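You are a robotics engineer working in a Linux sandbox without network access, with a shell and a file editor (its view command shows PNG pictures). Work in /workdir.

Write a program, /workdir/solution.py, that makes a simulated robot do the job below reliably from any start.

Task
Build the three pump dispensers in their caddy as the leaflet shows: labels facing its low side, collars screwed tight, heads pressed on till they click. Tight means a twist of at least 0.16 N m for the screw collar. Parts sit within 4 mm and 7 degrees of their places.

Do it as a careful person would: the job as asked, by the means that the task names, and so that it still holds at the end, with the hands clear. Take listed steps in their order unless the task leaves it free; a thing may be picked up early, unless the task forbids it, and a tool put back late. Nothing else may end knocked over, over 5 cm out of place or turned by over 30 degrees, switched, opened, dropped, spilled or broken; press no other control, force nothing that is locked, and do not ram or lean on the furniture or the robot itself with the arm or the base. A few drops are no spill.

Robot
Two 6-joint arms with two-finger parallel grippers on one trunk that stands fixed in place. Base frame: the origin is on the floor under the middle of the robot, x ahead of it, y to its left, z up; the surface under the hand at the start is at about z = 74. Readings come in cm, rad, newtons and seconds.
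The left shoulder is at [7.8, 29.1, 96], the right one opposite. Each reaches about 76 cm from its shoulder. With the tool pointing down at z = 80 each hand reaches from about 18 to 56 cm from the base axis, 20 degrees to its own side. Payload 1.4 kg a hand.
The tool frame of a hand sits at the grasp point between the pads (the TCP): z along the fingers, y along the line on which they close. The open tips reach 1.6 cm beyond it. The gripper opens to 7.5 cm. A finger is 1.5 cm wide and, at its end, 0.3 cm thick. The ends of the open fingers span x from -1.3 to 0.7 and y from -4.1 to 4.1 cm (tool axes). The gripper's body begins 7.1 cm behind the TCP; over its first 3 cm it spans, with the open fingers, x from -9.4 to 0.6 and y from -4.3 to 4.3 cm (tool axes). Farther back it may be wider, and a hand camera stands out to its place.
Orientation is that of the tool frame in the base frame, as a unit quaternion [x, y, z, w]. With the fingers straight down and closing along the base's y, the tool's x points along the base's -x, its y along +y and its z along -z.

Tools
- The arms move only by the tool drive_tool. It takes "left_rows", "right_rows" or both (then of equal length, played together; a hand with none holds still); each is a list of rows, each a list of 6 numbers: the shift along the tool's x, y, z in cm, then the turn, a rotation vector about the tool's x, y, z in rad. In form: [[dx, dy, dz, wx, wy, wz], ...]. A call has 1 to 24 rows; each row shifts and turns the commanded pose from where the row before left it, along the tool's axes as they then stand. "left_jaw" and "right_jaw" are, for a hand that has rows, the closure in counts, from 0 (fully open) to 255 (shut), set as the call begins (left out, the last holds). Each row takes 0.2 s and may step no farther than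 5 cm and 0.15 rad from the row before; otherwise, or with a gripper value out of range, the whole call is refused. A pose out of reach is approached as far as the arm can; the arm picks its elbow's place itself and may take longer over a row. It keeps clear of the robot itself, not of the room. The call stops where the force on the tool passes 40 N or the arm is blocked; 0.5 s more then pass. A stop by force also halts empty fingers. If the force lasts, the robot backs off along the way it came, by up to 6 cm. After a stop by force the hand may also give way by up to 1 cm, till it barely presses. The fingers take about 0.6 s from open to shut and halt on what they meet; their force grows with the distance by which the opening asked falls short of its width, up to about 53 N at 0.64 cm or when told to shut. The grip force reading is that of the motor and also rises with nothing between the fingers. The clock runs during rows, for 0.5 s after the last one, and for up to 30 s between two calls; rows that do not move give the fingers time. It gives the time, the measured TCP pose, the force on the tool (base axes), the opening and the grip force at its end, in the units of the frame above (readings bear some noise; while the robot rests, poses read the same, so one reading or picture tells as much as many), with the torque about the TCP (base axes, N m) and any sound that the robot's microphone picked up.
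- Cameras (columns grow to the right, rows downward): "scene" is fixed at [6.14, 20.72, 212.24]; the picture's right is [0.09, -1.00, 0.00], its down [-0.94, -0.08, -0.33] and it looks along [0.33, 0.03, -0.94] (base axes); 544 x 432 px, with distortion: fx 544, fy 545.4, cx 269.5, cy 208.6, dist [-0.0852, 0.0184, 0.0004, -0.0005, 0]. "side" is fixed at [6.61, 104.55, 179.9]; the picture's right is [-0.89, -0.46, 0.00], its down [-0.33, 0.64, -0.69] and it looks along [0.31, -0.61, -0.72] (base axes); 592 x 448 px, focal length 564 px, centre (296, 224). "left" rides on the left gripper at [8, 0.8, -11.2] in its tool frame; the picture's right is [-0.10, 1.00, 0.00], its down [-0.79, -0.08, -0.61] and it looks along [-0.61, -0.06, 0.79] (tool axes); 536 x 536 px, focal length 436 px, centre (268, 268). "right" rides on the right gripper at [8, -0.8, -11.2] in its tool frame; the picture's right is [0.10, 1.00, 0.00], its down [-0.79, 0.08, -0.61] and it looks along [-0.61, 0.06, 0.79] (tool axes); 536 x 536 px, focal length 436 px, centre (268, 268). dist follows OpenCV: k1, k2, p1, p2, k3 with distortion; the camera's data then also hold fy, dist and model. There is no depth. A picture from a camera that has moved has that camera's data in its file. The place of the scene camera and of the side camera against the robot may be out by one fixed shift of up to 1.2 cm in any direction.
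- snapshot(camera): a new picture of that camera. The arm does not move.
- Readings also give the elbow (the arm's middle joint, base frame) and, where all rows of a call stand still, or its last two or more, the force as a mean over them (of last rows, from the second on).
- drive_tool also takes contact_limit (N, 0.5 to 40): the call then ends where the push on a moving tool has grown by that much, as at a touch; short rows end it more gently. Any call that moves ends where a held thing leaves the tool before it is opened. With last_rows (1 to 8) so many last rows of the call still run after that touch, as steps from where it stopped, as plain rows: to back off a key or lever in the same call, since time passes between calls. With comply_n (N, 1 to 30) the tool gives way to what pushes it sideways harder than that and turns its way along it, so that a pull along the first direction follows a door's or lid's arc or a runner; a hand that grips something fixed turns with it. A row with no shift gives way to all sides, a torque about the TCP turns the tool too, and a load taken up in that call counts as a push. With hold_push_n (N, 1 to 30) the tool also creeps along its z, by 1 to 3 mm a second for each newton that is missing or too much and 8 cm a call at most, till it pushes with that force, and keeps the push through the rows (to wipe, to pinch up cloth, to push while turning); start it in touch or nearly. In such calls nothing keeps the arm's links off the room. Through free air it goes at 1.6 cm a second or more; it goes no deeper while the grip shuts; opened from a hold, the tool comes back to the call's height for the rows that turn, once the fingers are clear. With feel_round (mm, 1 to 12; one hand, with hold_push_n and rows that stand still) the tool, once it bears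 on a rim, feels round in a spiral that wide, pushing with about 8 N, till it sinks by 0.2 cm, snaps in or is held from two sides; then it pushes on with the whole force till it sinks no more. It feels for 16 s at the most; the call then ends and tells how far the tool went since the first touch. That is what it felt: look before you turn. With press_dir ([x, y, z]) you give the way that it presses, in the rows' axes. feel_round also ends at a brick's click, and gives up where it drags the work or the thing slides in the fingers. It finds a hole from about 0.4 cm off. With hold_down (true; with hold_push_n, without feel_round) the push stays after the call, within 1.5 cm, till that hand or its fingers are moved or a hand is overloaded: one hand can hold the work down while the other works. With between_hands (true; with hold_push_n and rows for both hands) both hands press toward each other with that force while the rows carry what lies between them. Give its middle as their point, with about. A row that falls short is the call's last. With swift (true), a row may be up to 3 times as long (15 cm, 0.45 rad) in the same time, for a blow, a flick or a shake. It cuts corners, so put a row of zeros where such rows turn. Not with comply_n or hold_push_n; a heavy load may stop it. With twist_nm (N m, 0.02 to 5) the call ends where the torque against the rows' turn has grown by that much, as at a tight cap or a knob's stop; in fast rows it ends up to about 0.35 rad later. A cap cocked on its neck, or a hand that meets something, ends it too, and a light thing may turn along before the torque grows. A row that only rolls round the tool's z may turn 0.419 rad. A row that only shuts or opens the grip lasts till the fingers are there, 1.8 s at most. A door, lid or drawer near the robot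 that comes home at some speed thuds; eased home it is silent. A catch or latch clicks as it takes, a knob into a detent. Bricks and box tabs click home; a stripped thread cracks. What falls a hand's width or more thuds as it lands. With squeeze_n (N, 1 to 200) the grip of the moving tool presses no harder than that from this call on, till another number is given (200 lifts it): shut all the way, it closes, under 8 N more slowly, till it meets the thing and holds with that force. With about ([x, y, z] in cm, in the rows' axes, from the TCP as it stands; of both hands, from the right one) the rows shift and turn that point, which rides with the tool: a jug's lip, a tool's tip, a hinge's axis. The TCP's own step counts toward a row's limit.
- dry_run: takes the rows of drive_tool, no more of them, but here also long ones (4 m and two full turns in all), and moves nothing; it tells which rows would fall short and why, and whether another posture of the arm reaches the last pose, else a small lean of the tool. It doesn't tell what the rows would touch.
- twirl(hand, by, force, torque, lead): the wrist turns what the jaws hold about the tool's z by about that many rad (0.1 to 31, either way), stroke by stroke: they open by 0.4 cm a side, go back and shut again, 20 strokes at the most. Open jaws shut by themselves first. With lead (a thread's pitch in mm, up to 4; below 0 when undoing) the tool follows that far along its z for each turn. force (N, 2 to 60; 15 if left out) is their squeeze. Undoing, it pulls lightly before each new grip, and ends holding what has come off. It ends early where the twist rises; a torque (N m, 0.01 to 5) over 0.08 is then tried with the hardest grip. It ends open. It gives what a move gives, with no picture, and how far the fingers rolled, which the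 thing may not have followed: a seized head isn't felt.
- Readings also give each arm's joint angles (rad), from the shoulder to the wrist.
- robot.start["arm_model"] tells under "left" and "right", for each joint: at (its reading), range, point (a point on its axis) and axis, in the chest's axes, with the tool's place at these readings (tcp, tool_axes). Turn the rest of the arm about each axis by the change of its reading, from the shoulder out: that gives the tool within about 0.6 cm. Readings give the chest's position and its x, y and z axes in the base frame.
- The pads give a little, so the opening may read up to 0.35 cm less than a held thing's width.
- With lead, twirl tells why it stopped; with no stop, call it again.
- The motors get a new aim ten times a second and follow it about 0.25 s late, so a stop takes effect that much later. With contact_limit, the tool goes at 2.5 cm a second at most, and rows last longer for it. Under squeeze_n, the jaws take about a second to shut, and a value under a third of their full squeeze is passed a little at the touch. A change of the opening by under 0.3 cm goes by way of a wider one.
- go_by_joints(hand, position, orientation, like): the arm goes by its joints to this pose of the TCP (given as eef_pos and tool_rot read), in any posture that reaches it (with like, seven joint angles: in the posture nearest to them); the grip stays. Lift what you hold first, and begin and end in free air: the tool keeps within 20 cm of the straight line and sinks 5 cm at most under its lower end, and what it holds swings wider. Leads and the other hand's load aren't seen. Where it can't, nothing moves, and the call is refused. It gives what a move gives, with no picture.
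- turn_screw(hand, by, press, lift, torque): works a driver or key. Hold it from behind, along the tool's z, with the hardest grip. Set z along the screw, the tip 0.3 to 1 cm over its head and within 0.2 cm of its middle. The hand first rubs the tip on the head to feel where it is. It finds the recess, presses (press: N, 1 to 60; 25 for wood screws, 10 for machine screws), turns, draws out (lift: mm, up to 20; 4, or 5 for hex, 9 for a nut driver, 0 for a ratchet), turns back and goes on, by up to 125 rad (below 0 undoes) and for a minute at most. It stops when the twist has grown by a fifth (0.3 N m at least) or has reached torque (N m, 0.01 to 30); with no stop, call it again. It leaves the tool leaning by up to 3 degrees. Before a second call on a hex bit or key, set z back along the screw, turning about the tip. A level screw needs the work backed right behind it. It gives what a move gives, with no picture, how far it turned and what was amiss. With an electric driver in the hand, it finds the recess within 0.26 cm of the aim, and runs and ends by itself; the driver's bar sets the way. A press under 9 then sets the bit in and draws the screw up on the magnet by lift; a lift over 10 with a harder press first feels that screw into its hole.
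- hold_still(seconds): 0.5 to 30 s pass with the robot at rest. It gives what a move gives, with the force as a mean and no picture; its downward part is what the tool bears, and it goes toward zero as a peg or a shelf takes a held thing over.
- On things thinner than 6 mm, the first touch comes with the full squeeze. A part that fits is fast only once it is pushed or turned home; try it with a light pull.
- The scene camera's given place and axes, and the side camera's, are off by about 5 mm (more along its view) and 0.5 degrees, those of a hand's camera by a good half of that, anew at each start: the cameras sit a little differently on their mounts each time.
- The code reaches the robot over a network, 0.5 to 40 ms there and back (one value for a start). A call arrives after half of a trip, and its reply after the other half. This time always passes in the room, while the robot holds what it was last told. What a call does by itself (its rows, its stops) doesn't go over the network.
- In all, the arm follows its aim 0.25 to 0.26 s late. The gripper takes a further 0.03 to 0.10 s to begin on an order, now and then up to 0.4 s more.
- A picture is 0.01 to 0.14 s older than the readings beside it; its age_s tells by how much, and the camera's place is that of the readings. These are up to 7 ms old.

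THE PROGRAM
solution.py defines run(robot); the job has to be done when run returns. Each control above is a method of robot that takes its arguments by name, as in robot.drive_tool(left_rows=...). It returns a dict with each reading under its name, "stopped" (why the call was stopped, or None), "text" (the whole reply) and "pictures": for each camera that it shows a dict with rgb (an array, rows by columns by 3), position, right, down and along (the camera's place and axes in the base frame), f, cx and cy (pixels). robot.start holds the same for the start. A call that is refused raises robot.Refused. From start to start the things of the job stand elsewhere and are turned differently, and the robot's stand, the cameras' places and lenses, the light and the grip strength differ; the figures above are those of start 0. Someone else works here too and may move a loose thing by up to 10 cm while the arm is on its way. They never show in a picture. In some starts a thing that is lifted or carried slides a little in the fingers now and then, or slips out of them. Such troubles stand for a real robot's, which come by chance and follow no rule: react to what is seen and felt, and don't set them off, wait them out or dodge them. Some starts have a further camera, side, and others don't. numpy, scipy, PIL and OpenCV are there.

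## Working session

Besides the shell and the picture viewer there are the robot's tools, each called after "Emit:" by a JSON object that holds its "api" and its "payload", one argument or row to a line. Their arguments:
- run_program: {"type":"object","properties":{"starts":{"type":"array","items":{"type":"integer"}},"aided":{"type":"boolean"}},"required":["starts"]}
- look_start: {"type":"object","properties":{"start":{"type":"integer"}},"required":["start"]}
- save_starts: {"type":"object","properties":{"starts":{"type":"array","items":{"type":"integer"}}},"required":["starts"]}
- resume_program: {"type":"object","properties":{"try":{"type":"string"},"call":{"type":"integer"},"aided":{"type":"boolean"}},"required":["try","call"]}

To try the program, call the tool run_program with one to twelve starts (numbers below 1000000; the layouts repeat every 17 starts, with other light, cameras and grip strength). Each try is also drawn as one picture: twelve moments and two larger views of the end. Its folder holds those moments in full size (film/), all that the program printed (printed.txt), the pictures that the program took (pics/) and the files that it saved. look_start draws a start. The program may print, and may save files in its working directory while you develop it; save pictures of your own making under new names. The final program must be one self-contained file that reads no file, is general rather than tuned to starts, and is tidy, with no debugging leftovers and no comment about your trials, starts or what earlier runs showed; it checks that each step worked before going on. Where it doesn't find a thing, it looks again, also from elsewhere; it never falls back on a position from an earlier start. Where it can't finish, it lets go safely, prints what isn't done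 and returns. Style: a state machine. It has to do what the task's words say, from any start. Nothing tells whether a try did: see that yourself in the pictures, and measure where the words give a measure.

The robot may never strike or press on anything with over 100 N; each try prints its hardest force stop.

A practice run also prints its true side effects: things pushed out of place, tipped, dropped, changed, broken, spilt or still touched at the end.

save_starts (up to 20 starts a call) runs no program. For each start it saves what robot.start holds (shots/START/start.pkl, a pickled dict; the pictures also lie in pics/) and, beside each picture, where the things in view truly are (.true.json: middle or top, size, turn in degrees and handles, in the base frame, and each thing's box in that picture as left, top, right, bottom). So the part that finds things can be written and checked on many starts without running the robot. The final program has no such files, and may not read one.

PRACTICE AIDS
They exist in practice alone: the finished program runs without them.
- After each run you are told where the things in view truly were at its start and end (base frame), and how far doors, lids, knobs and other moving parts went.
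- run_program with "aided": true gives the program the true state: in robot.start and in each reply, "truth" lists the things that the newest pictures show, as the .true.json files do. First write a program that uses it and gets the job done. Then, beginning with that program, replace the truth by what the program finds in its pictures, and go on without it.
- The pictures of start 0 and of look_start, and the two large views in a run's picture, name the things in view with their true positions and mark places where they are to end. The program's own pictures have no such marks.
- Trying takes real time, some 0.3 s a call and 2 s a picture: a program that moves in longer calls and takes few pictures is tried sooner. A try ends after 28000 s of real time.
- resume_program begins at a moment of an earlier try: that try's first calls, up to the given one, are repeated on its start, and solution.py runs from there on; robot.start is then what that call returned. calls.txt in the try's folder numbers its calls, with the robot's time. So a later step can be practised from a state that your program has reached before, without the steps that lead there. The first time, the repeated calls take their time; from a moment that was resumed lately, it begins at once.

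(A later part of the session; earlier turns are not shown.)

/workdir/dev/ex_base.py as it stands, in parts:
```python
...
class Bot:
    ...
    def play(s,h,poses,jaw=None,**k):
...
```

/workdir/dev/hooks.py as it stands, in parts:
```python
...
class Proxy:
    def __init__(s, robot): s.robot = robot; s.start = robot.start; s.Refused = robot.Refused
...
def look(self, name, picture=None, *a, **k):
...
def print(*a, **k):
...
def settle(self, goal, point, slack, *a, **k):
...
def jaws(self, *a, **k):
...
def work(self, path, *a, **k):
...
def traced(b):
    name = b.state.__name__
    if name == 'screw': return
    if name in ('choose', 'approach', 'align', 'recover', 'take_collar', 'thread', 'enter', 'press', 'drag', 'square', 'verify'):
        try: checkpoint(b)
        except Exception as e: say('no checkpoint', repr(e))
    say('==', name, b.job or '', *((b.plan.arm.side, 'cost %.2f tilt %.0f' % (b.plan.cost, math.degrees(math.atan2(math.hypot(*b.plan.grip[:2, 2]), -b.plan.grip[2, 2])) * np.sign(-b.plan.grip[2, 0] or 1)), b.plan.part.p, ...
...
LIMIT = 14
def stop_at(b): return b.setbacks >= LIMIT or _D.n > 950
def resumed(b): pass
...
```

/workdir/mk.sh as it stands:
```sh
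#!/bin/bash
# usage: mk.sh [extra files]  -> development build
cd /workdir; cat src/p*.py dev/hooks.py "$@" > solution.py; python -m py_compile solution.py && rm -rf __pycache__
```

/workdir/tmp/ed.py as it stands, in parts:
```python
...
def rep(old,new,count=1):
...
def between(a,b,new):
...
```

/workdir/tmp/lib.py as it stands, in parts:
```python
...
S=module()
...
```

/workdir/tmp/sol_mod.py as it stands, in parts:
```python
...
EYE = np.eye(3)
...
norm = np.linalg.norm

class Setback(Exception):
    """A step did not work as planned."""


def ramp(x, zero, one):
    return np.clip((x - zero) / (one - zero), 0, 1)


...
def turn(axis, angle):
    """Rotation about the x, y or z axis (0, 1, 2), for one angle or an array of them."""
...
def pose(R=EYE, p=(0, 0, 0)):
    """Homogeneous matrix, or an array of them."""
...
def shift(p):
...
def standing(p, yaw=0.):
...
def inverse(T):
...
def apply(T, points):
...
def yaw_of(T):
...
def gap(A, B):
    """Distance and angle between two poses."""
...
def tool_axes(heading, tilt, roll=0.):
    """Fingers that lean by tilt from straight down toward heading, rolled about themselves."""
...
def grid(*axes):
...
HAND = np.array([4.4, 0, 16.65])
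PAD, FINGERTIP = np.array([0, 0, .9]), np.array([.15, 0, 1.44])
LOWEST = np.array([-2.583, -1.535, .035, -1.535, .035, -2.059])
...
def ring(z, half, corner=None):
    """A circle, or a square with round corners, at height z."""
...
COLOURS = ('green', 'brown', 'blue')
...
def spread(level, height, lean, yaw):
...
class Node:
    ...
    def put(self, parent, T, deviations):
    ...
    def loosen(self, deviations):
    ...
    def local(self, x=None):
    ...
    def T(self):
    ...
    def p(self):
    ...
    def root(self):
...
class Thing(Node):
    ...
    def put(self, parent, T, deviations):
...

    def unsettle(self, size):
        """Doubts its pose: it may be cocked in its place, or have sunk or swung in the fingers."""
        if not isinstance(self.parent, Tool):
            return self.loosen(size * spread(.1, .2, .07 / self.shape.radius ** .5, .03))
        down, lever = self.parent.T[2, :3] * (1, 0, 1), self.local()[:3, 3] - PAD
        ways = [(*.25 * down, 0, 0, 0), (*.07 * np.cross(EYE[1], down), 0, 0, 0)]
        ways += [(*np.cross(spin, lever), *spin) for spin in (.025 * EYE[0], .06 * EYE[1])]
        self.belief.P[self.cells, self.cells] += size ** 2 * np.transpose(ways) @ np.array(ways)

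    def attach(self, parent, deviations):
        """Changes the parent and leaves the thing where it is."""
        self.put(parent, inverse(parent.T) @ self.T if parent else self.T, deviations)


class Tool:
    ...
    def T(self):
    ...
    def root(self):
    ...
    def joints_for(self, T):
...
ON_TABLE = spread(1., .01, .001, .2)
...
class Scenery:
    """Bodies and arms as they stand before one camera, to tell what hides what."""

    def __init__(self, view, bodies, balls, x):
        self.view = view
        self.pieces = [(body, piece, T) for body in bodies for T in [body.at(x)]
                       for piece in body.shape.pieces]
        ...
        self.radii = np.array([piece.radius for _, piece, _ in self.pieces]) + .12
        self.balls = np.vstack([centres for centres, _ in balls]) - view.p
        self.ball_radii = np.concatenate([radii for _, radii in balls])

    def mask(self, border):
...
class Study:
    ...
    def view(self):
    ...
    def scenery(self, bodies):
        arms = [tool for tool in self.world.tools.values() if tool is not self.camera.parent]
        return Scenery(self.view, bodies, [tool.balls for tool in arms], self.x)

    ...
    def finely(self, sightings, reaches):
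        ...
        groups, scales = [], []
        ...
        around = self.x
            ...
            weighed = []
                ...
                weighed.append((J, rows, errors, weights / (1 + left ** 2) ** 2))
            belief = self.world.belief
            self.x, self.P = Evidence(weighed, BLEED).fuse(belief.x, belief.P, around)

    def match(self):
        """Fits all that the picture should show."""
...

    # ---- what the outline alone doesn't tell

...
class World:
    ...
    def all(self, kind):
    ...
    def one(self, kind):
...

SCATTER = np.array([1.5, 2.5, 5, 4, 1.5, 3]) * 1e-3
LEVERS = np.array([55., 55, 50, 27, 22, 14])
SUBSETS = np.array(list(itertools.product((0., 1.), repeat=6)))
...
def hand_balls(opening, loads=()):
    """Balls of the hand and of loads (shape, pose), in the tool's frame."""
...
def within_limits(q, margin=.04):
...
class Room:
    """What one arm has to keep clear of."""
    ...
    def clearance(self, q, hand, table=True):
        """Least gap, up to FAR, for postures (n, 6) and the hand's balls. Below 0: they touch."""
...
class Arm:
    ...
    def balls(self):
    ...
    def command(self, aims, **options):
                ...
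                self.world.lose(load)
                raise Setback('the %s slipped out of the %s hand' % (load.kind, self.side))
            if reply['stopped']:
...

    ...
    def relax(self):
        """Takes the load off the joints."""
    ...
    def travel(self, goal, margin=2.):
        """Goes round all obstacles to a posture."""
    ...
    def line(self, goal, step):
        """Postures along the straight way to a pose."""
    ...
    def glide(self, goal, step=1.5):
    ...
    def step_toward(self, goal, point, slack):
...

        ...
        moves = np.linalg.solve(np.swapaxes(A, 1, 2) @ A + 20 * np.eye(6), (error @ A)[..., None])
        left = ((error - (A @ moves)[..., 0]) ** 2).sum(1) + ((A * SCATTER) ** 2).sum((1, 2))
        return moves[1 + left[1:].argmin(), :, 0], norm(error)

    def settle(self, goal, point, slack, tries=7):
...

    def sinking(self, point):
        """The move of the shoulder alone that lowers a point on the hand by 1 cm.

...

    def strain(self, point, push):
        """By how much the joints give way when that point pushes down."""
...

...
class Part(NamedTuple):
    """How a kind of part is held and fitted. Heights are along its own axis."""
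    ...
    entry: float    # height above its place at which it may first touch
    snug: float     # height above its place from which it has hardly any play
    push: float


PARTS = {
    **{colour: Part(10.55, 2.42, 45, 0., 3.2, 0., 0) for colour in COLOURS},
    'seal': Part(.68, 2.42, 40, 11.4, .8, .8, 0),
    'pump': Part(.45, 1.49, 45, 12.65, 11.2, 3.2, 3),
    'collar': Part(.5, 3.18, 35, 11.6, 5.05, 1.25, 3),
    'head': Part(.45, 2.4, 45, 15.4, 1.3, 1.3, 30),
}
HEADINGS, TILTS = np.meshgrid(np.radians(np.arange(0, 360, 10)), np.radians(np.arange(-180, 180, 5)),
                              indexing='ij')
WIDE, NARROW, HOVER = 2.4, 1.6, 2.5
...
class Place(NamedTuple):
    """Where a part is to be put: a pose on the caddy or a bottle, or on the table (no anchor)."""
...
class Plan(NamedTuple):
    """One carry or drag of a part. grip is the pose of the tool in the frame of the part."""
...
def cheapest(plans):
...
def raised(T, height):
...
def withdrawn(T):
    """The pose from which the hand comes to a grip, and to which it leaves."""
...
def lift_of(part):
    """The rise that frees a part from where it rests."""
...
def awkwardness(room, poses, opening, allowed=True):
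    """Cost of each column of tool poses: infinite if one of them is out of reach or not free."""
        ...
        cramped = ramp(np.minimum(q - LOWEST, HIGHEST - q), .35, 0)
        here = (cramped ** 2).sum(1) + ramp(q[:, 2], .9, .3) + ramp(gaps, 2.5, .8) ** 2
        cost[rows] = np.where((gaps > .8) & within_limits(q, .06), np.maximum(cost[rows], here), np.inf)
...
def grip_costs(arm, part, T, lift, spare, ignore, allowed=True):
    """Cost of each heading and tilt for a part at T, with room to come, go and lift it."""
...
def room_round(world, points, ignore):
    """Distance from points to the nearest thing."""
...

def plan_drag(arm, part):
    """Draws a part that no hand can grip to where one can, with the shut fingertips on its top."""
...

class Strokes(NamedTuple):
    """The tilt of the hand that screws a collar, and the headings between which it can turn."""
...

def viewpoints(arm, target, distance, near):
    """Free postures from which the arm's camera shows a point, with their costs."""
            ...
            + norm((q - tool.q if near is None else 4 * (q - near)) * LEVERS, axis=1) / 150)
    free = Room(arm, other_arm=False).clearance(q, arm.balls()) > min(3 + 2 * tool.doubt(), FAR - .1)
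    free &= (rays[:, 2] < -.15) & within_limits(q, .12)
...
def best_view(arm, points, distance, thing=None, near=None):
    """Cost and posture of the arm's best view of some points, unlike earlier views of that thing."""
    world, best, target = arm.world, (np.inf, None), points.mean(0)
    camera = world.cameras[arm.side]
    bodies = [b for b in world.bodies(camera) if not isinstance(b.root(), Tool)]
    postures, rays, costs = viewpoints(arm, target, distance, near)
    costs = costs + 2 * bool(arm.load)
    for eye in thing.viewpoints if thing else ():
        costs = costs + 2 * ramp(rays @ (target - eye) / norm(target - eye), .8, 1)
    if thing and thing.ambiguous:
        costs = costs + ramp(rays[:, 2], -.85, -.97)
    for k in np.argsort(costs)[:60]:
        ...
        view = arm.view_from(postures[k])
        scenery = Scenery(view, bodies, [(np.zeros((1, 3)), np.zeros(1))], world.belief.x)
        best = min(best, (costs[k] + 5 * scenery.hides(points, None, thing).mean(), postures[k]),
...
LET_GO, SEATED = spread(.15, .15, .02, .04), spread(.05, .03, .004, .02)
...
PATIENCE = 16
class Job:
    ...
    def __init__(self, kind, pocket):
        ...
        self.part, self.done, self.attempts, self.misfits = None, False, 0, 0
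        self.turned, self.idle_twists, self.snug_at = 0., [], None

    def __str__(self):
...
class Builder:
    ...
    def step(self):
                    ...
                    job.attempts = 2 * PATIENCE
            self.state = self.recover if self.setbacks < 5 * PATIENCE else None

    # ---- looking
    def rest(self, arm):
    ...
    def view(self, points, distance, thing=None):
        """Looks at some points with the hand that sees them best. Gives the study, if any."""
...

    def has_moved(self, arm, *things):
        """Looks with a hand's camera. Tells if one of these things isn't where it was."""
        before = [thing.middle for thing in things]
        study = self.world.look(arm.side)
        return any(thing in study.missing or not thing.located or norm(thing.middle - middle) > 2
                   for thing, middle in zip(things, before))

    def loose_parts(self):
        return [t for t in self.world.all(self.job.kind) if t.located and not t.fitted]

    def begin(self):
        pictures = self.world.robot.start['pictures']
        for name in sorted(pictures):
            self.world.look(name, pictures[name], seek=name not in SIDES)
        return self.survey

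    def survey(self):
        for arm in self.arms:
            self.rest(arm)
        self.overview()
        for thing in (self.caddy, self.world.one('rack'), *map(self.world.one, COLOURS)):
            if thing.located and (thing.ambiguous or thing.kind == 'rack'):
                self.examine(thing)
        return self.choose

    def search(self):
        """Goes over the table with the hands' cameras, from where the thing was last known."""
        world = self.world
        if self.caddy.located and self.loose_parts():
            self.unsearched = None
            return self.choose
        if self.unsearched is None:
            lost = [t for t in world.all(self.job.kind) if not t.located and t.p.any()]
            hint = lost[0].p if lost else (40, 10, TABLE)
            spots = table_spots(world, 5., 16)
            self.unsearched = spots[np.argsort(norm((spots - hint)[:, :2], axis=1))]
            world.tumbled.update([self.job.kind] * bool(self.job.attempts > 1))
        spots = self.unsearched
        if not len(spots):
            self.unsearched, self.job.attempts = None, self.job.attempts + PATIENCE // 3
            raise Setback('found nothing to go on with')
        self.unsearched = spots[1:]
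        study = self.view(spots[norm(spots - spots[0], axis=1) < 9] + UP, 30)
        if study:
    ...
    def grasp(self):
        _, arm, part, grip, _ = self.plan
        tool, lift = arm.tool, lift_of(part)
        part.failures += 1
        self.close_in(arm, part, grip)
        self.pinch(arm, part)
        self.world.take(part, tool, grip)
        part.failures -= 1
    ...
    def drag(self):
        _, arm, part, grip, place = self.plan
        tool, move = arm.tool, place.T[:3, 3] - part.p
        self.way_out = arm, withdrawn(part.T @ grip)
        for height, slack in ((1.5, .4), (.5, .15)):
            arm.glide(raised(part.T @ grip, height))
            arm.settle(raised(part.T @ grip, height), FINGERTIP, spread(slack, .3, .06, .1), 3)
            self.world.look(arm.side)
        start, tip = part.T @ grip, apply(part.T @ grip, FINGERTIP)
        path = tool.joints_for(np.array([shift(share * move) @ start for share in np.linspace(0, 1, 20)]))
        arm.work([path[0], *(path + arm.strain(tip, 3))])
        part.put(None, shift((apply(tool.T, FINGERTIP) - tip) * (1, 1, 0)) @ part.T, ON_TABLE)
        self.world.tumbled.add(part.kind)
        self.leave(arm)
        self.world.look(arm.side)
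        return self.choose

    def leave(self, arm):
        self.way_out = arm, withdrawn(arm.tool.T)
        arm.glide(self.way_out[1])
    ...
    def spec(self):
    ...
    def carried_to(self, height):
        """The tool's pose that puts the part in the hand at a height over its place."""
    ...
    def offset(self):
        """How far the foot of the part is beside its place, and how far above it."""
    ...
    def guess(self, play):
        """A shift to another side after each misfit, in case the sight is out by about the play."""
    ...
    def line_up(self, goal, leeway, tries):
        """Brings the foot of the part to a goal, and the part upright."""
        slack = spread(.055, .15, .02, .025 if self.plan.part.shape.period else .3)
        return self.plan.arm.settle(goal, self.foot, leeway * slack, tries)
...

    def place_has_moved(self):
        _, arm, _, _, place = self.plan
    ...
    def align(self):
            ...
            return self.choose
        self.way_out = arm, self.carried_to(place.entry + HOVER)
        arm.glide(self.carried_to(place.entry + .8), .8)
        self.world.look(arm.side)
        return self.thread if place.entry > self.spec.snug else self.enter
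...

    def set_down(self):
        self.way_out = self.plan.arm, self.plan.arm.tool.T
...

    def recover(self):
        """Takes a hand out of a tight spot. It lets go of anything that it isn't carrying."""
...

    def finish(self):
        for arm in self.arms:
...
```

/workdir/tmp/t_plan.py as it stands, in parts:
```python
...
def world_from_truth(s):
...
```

```bash
cd /workdir; export OMP_NUM_THREADS=1 OPENBLAS_NUM_THREADS=1; cp -r src tmp/src_before_ctx; cat > tmp/e2.py <<'E'
from ed import *
# ---- geometry / motion
rep('''class Setback(Exception):
    """A step did not work as planned."""
''','''class Setback(Exception):
    """A step did not work as planned."""


class Slip(Setback):
    """A part has left the hand that held it."""
''')
rep("raise Setback('the %s slipped out of","raise Slip('the %s slipped out of")
rep("PAD, FINGERTIP = np.array([0, 0, .9]), np.array([.15, 0, 1.44])","PAD, FLANK = np.array([0, 0, .9]), np.array([0, .47, .65])")
between("    def sinking(self, point):","    def strain(self","")
rep('''        left = ((error - (A @ moves)[..., 0]) ** 2).sum(1) + ((A * SCATTER) ** 2).sum((1, 2))
''','''        left = ((error - (A @ moves)[..., 0]) ** 2).sum(1) + ((A * SCATTER) ** 2).sum((1, 2))
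        left += ((A @ STRETCHED * ramp(self.tool.q[2], 1., .5)) ** 2).sum(1)
''')
rep('''SCATTER = np.array([1.5, 2.5, 5, 4, 1.5, 3]) * 1e-3
''','''# How far each joint may come to rest from its aim, and how they do so together in a straight arm.
SCATTER = np.array([1.5, 2.5, 5, 4, 1.5, 3]) * 1e-3
STRETCHED = np.array([0, -.02, .04, -.02, 0, 0])
''')
# ---- belief / world
between("    def unsettle(self, size):","    def attach(self, parent, deviations):",'''    def unsettle(self, slide, swing):
        """Doubts its pose: it may be cocked in its place, or have sunk or swung in the fingers."""
        if not isinstance(self.parent, Tool):
            lean = .07 * swing / math.sqrt(self.shape.radius)
            return self.loosen(spread(.1 * slide, .2 * slide, lean, .03 * swing))
        down, lever = self.parent.T[2, :3] * (1, 0, 1) * slide, self.local()[:3, 3] - PAD
        ways = [(*.25 * down, 0, 0, 0), (*.07 * np.cross(EYE[1], down), 0, 0, 0)]
        ways += [(*np.cross(spin, lever), *spin) for spin in swing * EYE[:2] * [[.025], [.06]]]
        self.belief.P[self.cells, self.cells] += np.transpose(ways) @ np.array(ways)

''')
between("        belief = self.world.belief\n        for size in (1, 3):","    # ---- what the outline alone",'''        belief, faint = self.world.belief, part.shape.colour == 'white'
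        for slide, swing in ((1.5, 0), (1, 1), (3, 3)):
            firm = self.firmness.get(part, 0)
            if firm > (.65 if faint else .8):
                return
            before = belief.P.copy(), self.x, self.P, self.qualities, self.firmness
            part.unsettle(slide, swing)
            self.match()
            if self.firmness.get(part, 0) < max(firm + (.2 if faint else .15), .5):
                belief.P, self.x, self.P, self.qualities, self.firmness = before
            elif swing:
                return
            else:
                belief.x, belief.P = self.x, self.P

''')
# ---- plans
between("    snug: float     # height","HEADINGS, TILTS = ",'''    snug: float     # height above its place from which it has hardly any play


PARTS = {
    **{colour: Part(10.55, 2.42, 45, 0., 3.2, 0.) for colour in COLOURS},
    'seal': Part(.68, 2.42, 40, 11.4, .85, .85),
    'pump': Part(.45, 1.49, 45, 12.65, 11.2, 3.2),
    'collar': Part(.5, 3.18, 35, 11.6, 5.05, 1.45),
    'head': Part(.45, 2.4, 45, 15.4, 1.3, 1.3),
}
''')
rep("here = (cramped ** 2).sum(1) + ramp(q[:, 2], .9, .3) + ramp(gaps, 2.5, .8) ** 2","here = (cramped ** 2).sum(1) + 3 * ramp(q[:, 2], .9, .3) ** 2 + ramp(gaps, 2.5, .8) ** 2")
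between("def plan_drag(arm, part):","class Strokes(",'''def drag_poses(part):
    """Poses in which the flank of the shut fingers lies on a part's top edge, and where each pulls.

    The fingers reach over the part and bear on its far edge, so that it can't tip.
    """
    top = apply(part.T, part.shape.middle * (1, 0, 1))
    top[2] = apply(part.T, part.shape.points)[:, 2].max()
    R = tool_axes(*grid(HEADINGS[:, 0], np.radians(np.arange(8, 70, 4)), np.arange(-2., 2.1, .2)))
    lower = np.c_[np.ones(len(R)), -np.sign(R[:, 2, 1]), np.ones(len(R))]
    normals = (R @ (lower * (0, .985, .17))[..., None])[..., 0]
    ways = normals * (1, 1, 0) / norm(normals[:, :2], axis=1)[:, None]
    edge = top - ways * PARTS[part.kind].width / 2
    usable = (normals[:, 2] < -.3) & (normals[:, 2] > -.97) & ((ways * R[..., 2]).sum(1) < 0)
    usable &= abs((ways * R[..., 0]).sum(1)) < .7
    return pose(R, edge - (R @ (lower * FLANK)[..., None])[..., 0])[usable], ways[usable]


def plan_drag(arm, part):
    """Draws a part that no hand can grip along the table to where one can."""
    room, (starts, ways), plans = Room(arm, [part], False), drag_poses(part), []
    costs = awkwardness(room, [starts, raised(starts, 2), withdrawn(starts)], 0)
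    for way, length in itertools.product(turn(2, np.arange(0, 6.2, .3))[..., 0], (5, 8, 12)):
        suits, move = np.isfinite(costs) & (ways @ way > .93), length * way
        track = part.middle + np.linspace(.3, 1.1, 8)[:, None] * move
        if not suits.any() or room_round(arm.world, track, part).min() < part.shape.radius + .8:
            continue
        place, start = Place(None, shift(move) @ part.T, 0.), starts[suits]
        onward = min(grip_costs(a, part, place.T, HOVER, WIDE, [part]).min() for a in (arm, arm.other))
        total = costs[suits] + 15 * (1 - ways[suits] @ way) + awkwardness(
            room, [shift(share * move) @ start for share in (1, .66, .33)], 0)
        plans.append(Plan(total.min() + onward + length / 8, arm, part,
                          inverse(part.T) @ start[total.argmin()], place))
    return cheapest(plans)


''')
rep("def viewpoints(arm, target, distance, near):","def viewpoints(arm, room, target, distance, near):")
rep("free = Room(arm, other_arm=False).clearance(q, arm.balls()) >","free = room.clearance(q, arm.balls()) >")
between('''    """Cost and posture of the arm's best view''',"    costs = costs + 2 * bool(arm.load)",'''    """Cost and posture of the arm's best view of some points, unlike earlier views of that thing.

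    The other arm is taken to make way, unless it holds the thing.
    """
    world, best, target = arm.world, (np.inf, None), points.mean(0)
    holder = [arm.other.tool] if thing and thing is arm.other.load else []
    bodies = [body for body in world.bodies(world.cameras[arm.side])
              if body.root() in holder or not isinstance(body.root(), Tool)]
    postures, rays, costs = viewpoints(arm, Room(arm, (), bool(holder)), target, distance, near)
''')
rep("        scenery = Scenery(view, bodies, [(np.zeros((1, 3)), np.zeros(1))], world.belief.x)","        scenery = Scenery(view, bodies, holder, world.belief.x)")
rep("    def __init__(self, view, bodies, balls, x):","    def __init__(self, view, bodies, arms, x):")
rep('''        self.balls = np.vstack([centres for centres, _ in balls]) - view.p
        self.ball_radii = np.concatenate([radii for _, radii in balls])
''','''        self.balls = np.reshape([arm.balls[0] for arm in arms], (-1, 3)) - view.p
        self.ball_radii = np.ravel([arm.balls[1] for arm in arms])
''')
rep("return Scenery(self.view, bodies, [tool.balls for tool in arms], self.x)","return Scenery(self.view, bodies, arms, self.x)")
# ---- task
rep("        self.turned, self.idle_twists, self.snug_at = 0., [], None\n","        self.puzzling, self.turned, self.idle_twists, self.snug_at = False, 0., [], None\n")
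rep("            self.state = self.recover if self.setbacks < 5 * PATIENCE else None\n","""            self.state = self.slipped if isinstance(setback, Slip) else self.recover
            if self.setbacks >= 5 * PATIENCE:
                self.state = None
""")
between("        before = [thing.middle for thing in things]","    def loose_parts",'''        before = thing.T
        study = self.world.look(arm.side)
        distance, angle = gap(before, thing.T)
        return thing in study.missing or not thing.located or distance > 2 or angle > .4

''')
rep('''    def has_moved(self, arm, *things):
        """Looks with a hand's camera. Tells if one of these things isn't where it was."""''','''    def has_moved(self, arm, thing):
        """Looks with a hand's camera. Tells if a thing isn't where it was."""''')
rep('''        tool, lift = arm.tool, lift_of(part)
        part.failures += 1
''','''        tool, lift = arm.tool, lift_of(part)
        if part.kind == 'seal' and part.parent:
            grip = raised(grip, .3)
        part.failures += 1
''')
between("        tool, move = arm.tool, place.T[:3, 3] - part.p","    def leave(self, arm):",'''        tool, move = arm.tool, place.T[:3, 3] - part.p
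        self.way_out = arm, withdrawn(part.T @ grip)
        for height, slack in ((2, .4), (1, .2)):
            arm.glide(raised(part.T @ grip, height))
            arm.settle(raised(part.T @ grip, height), PAD, spread(slack, .4, .06, .1), 3)
            if self.has_moved(arm, part):
                raise Setback('the %s is no longer where it was' % part.kind)
        start = part.T @ grip
        pull = tool.joints_for(shift(np.linspace(0, 1, 18)[:, None] * move) @ start)
        arm.work([*arm.line(start, .4), *(pull + arm.strain(apply(start, PAD), 2.5))])
        part.put(None, shift((apply(tool.T, PAD) - apply(start, PAD)) * (1, 1, 0)) @ part.T, ON_TABLE)
        self.world.tumbled.add(part.kind)
        self.leave(arm)
        self.world.look(arm.side)
        return self.choose

''')
between("        slack = spread(.055, .15, .02,","    def place_has_moved",'''        slack = spread(.08, .15, .02, .025 if self.plan.part.shape.period else .3)
        self.plan.arm.settle(goal, self.foot, leeway * slack, tries)

    def lower(self, height, push=0., sweep=0.):
        """Lowers the part to a height over its place, and pushes if it is held up.

        Then it turns the part by sweep, as far as there is room, and back again.
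        """
        _, arm, part, _, place = self.plan
        goal, strain, axis = self.carried_to(height), arm.strain(part.p, push), place.T[:3, 3]
        path = list(arm.line(goal, .4))
        path += [path[-1] + share * strain for share in (.3, .6, 1) if push]
        if sweep:
            poses = standing(axis, sweep * np.array([1, 2, 3, 2, 1]) / 3) @ shift(-axis) @ goal
            free = np.isfinite(awkwardness(Room(arm, [part], False), [poses], arm.tool.opening))
            path += [*(arm.tool.joints_for(poses[free]) + strain), path[-1]]
        arm.work(path)

    def misfit(self, reason):
        self.job.misfits += 1
        self.job.puzzling = True
        return Setback(reason)

''')
between("        self.world.look(arm.side)\n        return self.thread if","    def set_down(self):",'''        self.world.look(arm.side)
        return self.inspect if self.job.puzzling else self.thread

    def inspect(self):
        """After a misfit, the free hand's camera shows the part and its place from another side."""
        _, arm, part, _, _ = self.plan
        self.job.puzzling = False
        part.viewpoints = [self.world.cameras[arm.side].p]
        _, posture = best_view(arm.other, apply(part.T, ring(part.shape.bottom, 1.2)[::5]), 22, part)
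        if posture is not None:
            arm.other.travel(posture)
            part.unsettle(1, 1)
            self.world.look(arm.other.side)
            self.rest(arm.other)
        return self.thread

    def thread(self):
        """Leads the part down the stretch where it has play."""
        arm, (*_, entry, snug) = self.plan.arm, self.spec
        if entry > snug:
            self.line_up(self.guess(.3) @ self.carried_to(entry + .5), 1.5, 4)
            for height in sorted({max(entry - 3, snug + .8), snug + .8}, reverse=True):
                self.lower(height)
                self.world.look(arm.side)
                beside, above = self.offset()
                if beside > .9 or above > min(height + 2, entry - .7):
                    raise self.misfit('it missed its way in')
        return self.centre

    def centre(self):
        """Lines the part up closely, just over where its play ends."""
        snug = self.spec.snug
        self.line_up(self.guess(.1) @ self.carried_to(snug + .3), 1.5, 3)
        self.world.look(self.plan.arm.side)
        self.line_up(self.guess(.1) @ self.carried_to(snug), 1, 3 if snug else 5)
        return self.work_in if snug else self.release

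    def work_in(self):
        """Sinks the part into its place. Turning it to and fro eases it past a rim."""
        head = self.plan.part.kind == 'head'
        self.plan.arm.sounds = ''
        for push, sweep in ((0, 0), (1, .3), (1.5, -.3), (3, .3), (4, -.3)):
            self.lower(0, push, sweep)
            if self.offset()[1] < (.95 if head else .38):
                return self.press if head else self.release
        raise self.misfit('it caught on the rim')

    def press(self):
        """Pushes a head onto its stem, harder and harder, until it clicks."""
        arm = self.plan.arm
        for push in range(8, 33, 4):
            self.lower(np.clip(self.offset()[1], 0, .8), push)
            if 'snap' in arm.sounds or 'click' in arm.sounds:
                return self.release
        raise self.misfit('it did not click')

''')
rep('''        self.way_out = arm, self.carried_to(place.entry + HOVER)
        return self.enter
''','''        self.way_out = arm, self.carried_to(place.entry + HOVER)
        return self.centre
''')
between("    def recover(self):","    def finish(self):",'''    def slipped(self):
        """A part that slips out right over its place has most likely dropped into it."""
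        _, _, part, _, place = self.plan
        if place and place.anchor and self.offset()[0] < 1:
            part.put(place.anchor, place.local, LET_GO)
            part.doubted, self.world.let_go = True, part
        return self.recover

    def recover(self):
        """Takes a hand out of a tight spot. It lets go of anything that it isn't carrying."""
        if self.way_out:
            (arm, way_out), self.way_out = self.way_out, None
            arm.relax()
            if not arm.load:
                arm.jaws(max(arm.tool.opening, self.job.spec.width + NARROW))
            arm.glide(way_out, 1.)
        return self.choose

''')
E
cd tmp; python e2.py; cd ..; sed -i "s/_D.n > 950/_D.n > 1500/; s/'thread', 'enter', 'press'/'thread', 'work_in', 'press'/" dev/hooks.py; ./mk.sh; cd tmp; (time python t_far2.py 0 6 14 > o1.txt 2>&1 & python t_far2.py 15 16 > o2.txt 2>&1; wait); cat o1.txt o2.txt
```

```text
0 collar [73.3 -4.6] dist [75.7 71.9] cost [inf inf] drag FAIL
6 seal [39.6 92.9] dist [ 71.3 127.4] cost [inf inf] drag FAIL
14 head [ 75.67 -10.62] dist [80.7 72.3] cost [inf inf] drag FAIL
15 head [57.28 14.  ] dist [53.7 67.6] cost [inf inf] drag FAIL
16 collar [67.5 -1.6] dist [69.1 67.7] cost [inf inf] drag FAIL
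real	0m35.612s
user	0m34.655s
sys	0m0.357s
```

```bash
cd /workdir/tmp; export OMP_NUM_THREADS=1 OPENBLAS_NUM_THREADS=1; cat > t_dr.py <<'E'
from t_plan import *
for s,kind,xy,side in ((16,'collar',(67.5,-1.6),1),(0,'collar',(73.3,-4.6),1),(15,'head',(57,14),0)):
    b=world_from_truth(s);w=b.world
    t=min(w.all(kind),key=lambda t:np.linalg.norm(t.p[:2]-xy));a=b.arms[side]
    st,ways=S.drag_poses(t);room=S.Room(a,[t],False)
    q=a.tool.joints_for(st);ok=S.within_limits(q,.06)
    c=S.awkwardness(room,[st],0);c2=S.awkwardness(room,[st,S.raised(st,2),S.withdrawn(st)],0)
    print(len(st),np.isfinite(q).all(1).sum(),ok.sum(),np.isfinite(c).sum(),np.isfinite(c2).sum())
    print(np.unique(np.round(np.degrees(np.arctan2(ways[:,1],ways[:,0]))[np.isfinite(c2)],-1),return_counts=True))
    print('rack',w.one('rack').p,np.degrees(S.yaw_of(w.one('rack').T)), 'leaf',w.one('leaflet').p,np.degrees(S.yaw_of(w.one('leaflet').T)))
    if ok.any(): print(np.sort(room.clearance(q[ok],S.hand_balls(0)))[-10:])
E
python t_dr.py
```

```text
9288 873 692 36 6
(array([150., 160., 170.]), array([2, 1, 3]))
rack [55.  2. 74.] 90.0 leaf [70. 35. 74.] -89.0
[1.51 1.55 1.55 1.55 1.59 1.59 1.6  1.6  1.6  1.64]
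9288 266 204 2 2
(array([160.]), array([2]))
rack [55. -3. 74.] 90.0 leaf [70. 26. 74.] -86.0
[0.26 0.27 0.34 0.35 0.38 0.47 0.53 0.69 0.81 1.12]
9288 4225 2853 48 41
(array([-180., -140.,   10.,   20.,   40.,   50.,   60.,   70.,   80.,   90.,  100.,  160.,  170.,  180.]), array([2, 1, 1, 2, 1, 4, 6, 7, 6, 3, 1, 2, 4, 1]))
rack [50.  7. 74.] 90.0 leaf [65. 35. 74.] -86.0
[1.34 1.37 1.38 1.44 1.5  1.52 1.53 1.54 1.56 1.58]
```

```bash
cd /workdir/tmp; export OMP_NUM_THREADS=1 OPENBLAS_NUM_THREADS=1; cat > t_dr.py <<'E'
from t_plan import *
for s,kind,xy,side in ((16,'collar',(67.5,-1.6),1),(0,'collar',(73.3,-4.6),1),(14,'head',(75,-10),1),(6,'seal',(40,93),0)):
    b=world_from_truth(s);w=b.world
    t=min(w.all(kind),key=lambda t:np.linalg.norm(t.p[:2]-xy));a=b.arms[side]
    st,ways=S.drag_poses(t);room=S.Room(a,[t],False)
    q=a.tool.joints_for(st);ok=S.within_limits(q,.06);st,ways,q=st[ok],ways[ok],q[ok]
    hand=S.hand_balls(0);hand[:,3]-=S.ramp(hand[:,2],-4,-1)
    g=room.clearance(q,hand);g0=S.Room(a,w.things,False).clearance(q,hand);g1=room.clearance(q,hand,False)
    d=np.round(np.degrees(np.arctan2(ways[:,1],ways[:,0]))%360/20)*20
    print(s,'rack',w.one('rack').p,np.degrees(S.yaw_of(w.one('rack').T)))
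    for v in np.unique(d):
        m=np.flatnonzero(d==v);k=m[g[m].argmax()]
        print('  dir',v,len(m),'best %.2f (table only %.2f, things only %.2f)'%(g[k],g0[k],g1[k]),'max things %.2f'%g1[m].max(),'tilt %.0f'%np.degrees(np.arccos(-st[k,2,2])),q[k])
E
python t_dr.py
```

```text
16 rack [55.  2. 74.] 90.0
  dir 80.0 9 best -0.64 (table only -0.15, things only -0.64) max things -0.64 tilt 56 [0.55 1.43 0.61 0.27 2.14 0.06]
  dir 100.0 26 best -1.66 (table only -0.38, things only -1.66) max things -1.66 tilt 60 [ 0.5   1.27  1.04 -0.19  1.85 -0.43]
  dir 120.0 41 best 1.28 (table only 1.94, things only 1.28) max things 1.28 tilt 48 [ 0.41  1.38  0.65  0.28  1.48 -0.47]
  dir 140.0 54 best 2.33 (table only 2.55, things only 2.33) max things 3.08 tilt 48 [ 0.4   1.41  0.59  0.33  1.35 -0.8 ]
  dir 160.0 72 best 2.55 (table only 2.55, things only 2.97) max things 3.44 tilt 48 [ 0.37  1.54  0.31  0.52  1.2  -0.95]
  dir 180.0 87 best 1.93 (table only 2.64, things only 1.93) max things 1.93 tilt 40 [0.33 1.46 0.55 0.45 1.44 1.85]
  dir 200.0 75 best 1.05 (table only 2.72, things only 1.05) max things 1.05 tilt 52 [ 0.36  1.37  0.75  0.24  1.05 -1.66]
  dir 220.0 81 best 1.18 (table only 2.72, things only 1.18) max things 1.18 tilt 52 [ 0.33  1.54  0.38  0.54  0.91 -1.85]
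  dir 240.0 83 best -0.15 (table only 2.64, things only -0.15) max things -0.15 tilt 40 [ 0.44  1.43  0.56  0.51  1.29 -1.94]
  dir 260.0 62 best -0.22 (table only 1.65, things only -0.22) max things -0.22 tilt 56 [ 0.43  1.26  1.01 -0.11  1.63  0.85]
  dir 280.0 48 best -0.00 (table only 0.90, things only -0.00) max things -0.00 tilt 52 [0.49 1.33 0.78 0.15 1.81 0.6 ]
  dir 300.0 34 best -0.89 (table only 2.55, things only -0.89) max things -0.89 tilt 48 [0.38 1.45 0.5  0.38 1.33 0.39]
  dir 320.0 18 best -0.15 (table only -0.15, things only 1.04) max things 1.07 tilt 56 [ 0.32  1.43  0.6   0.28  0.98 -0.06]
  dir 340.0 2 best -2.24 (table only -2.24, things only 1.32) max things 1.94 tilt 64 [ 0.27  1.51  0.51  0.24  0.75 -0.15]
0 rack [55. -3. 74.] 90.0
  dir 100.0 10 best -1.26 (table only -1.26, things only -1.15) max things -1.15 tilt 68 [ 0.47  1.55  0.57 -0.12  2.   -0.61]
  dir 120.0 17 best -0.38 (table only -0.38, things only -0.06) max things 0.71 tilt 60 [ 0.34  1.51  0.54  0.06  1.41 -0.69]
  dir 140.0 22 best 0.69 (table only 0.69, things only 0.99) max things 1.64 tilt 60 [ 0.31  1.56  0.43  0.13  1.23 -1.  ]
  dir 160.0 27 best 1.12 (table only 1.37, things only 1.12) max things 1.56 tilt 52 [0.27 1.57 0.48 0.19 1.51 1.96]
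  dir 180.0 17 best 0.47 (table only 1.76, things only 0.47) max things 1.11 tilt 56 [0.28 1.56 0.52 0.08 1.51 1.76]
  dir 200.0 16 best 0.34 (table only 1.74, things only 0.34) max things 0.34 tilt 64 [0.25 1.69 0.35 0.   1.32 1.48]
  dir 220.0 17 best -0.15 (table only 2.73, things only -0.15) max things -0.15 tilt 60 [0.3  1.56 0.54 0.   1.53 1.38]
  dir 240.0 27 best 0.35 (table only 2.80, things only 0.35) max things 0.35 tilt 60 [0.32 1.53 0.56 0.01 1.54 1.19]
  dir 260.0 22 best -0.08 (table only 2.36, things only -0.08) max things -0.08 tilt 64 [ 0.28  1.55  0.58 -0.09  1.35  1.09]
  dir 280.0 18 best -0.08 (table only 1.96, things only -0.08) max things -0.08 tilt 60 [0.29 1.63 0.33 0.15 1.37 0.89]
  dir 300.0 11 best -0.67 (table only -0.29, things only -0.67) max things -0.67 tilt 64 [0.27 1.62 0.38 0.07 1.18 0.6 ]
14 rack [55. -8. 74.] 90.0
  dir 100.0 11 best -1.30 (table only -1.30, things only -1.26) max things -1.26 tilt 60 [ 0.29  1.55  0.44  0.11  1.67 -0.34]
  dir 120.0 18 best -0.48 (table only -0.48, things only 0.79) max things 0.97 tilt 60 [ 0.23  1.59  0.36  0.16  1.32 -0.75]
  dir 140.0 19 best -0.03 (table only 0.59, things only -0.03) max things 1.35 tilt 60 [ 0.24  1.55  0.48  0.09  1.33 -0.94]
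  dir 160.0 25 best 1.26 (table only 1.86, things only 1.26) max things 1.26 tilt 60 [ 0.22  1.62  0.33  0.19  1.16 -1.25]
  dir 180.0 15 best 0.57 (table only 2.70, things only 0.57) max things 0.57 tilt 60 [ 0.23  1.56  0.49  0.1   1.16 -1.45]
  dir 200.0 17 best 0.03 (table only 2.28, things only 0.03) max things 0.03 tilt 60 [0.18 1.65 0.38 0.07 1.42 1.52]
  dir 220.0 18 best 0.20 (table only 2.63, things only 0.20) max things 0.20 tilt 60 [0.19 1.65 0.34 0.11 1.43 1.32]
  dir 240.0 24 best 0.58 (table only 2.70, things only 0.58) max things 0.58 tilt 60 [0.2  1.62 0.38 0.1  1.44 1.13]
  dir 260.0 20 best 1.05 (table only 1.86, things only 1.05) max things 1.05 tilt 60 [0.21 1.6  0.4  0.1  1.45 0.93]
  dir 280.0 16 best 0.72 (table only 0.93, things only 0.72) max things 0.72 tilt 64 [0.18 1.65 0.34 0.06 1.26 0.84]
  dir 300.0 5 best -1.36 (table only -1.36, things only -1.05) max things -0.71 tilt 68 [ 0.18  1.53  0.64 -0.19  1.25  0.67]
6 rack [50. 17. 74.] 90.0
  dir 140.0 11 best -2.20 (table only -2.20, things only -1.58) max things -1.58 tilt 68 [-1.16  1.45  0.82 -0.3   1.31  0.68]
  dir 160.0 21 best -0.17 (table only 1.02, things only -0.17) max things 1.08 tilt 60 [-1.17  1.57  0.48  0.07  1.32  0.84]
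  dir 180.0 30 best 1.78 (table only 1.78, things only 2.17) max things 2.17 tilt 56 [-1.13  1.57  0.43  0.17  1.51  0.95]
  dir 200.0 40 best 1.82 (table only 1.82, things only 2.05) max things 2.10 tilt 56 [-1.14  1.57  0.45  0.15  1.5   1.14]
  dir 220.0 28 best 1.85 (table only 1.85, things only 2.02) max things 2.02 tilt 56 [-1.15  1.57  0.47  0.12  1.49  1.33]
  dir 240.0 30 best 1.87 (table only 1.87, things only 2.07) max things 2.36 tilt 56 [-1.17  1.56  0.54  0.07  1.48  1.52]
  dir 260.0 25 best 1.86 (table only 1.86, things only 2.13) max things 2.83 tilt 60 [-1.16  1.54  0.53  0.12  1.04 -1.56]
  dir 280.0 40 best 1.79 (table only 1.79, things only 2.35) max things 2.97 tilt 48 [-1.14  1.58  0.41  0.32  1.64  1.85]
  dir 300.0 31 best 1.21 (table only 1.78, things only 1.21) max things 3.38 tilt 56 [-1.05  1.54  0.5   0.13  1.58 -1.01]
  dir 320.0 22 best -0.01 (table only 1.02, things only -0.01) max things 2.51 tilt 60 [-1.01  1.52  0.58 -0.    1.76 -0.9 ]
  dir 340.0 14 best -1.09 (table only -1.09, things only 0.21) max things 0.86 tilt 56 [-1.05  1.6   0.31  0.26  1.72 -0.31]
  dir 360.0 2 best -3.18 (table only -3.18, things only -2.22) max things -2.06 tilt 64 [-0.97  1.63  0.34  0.13  2.11 -0.12]
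```

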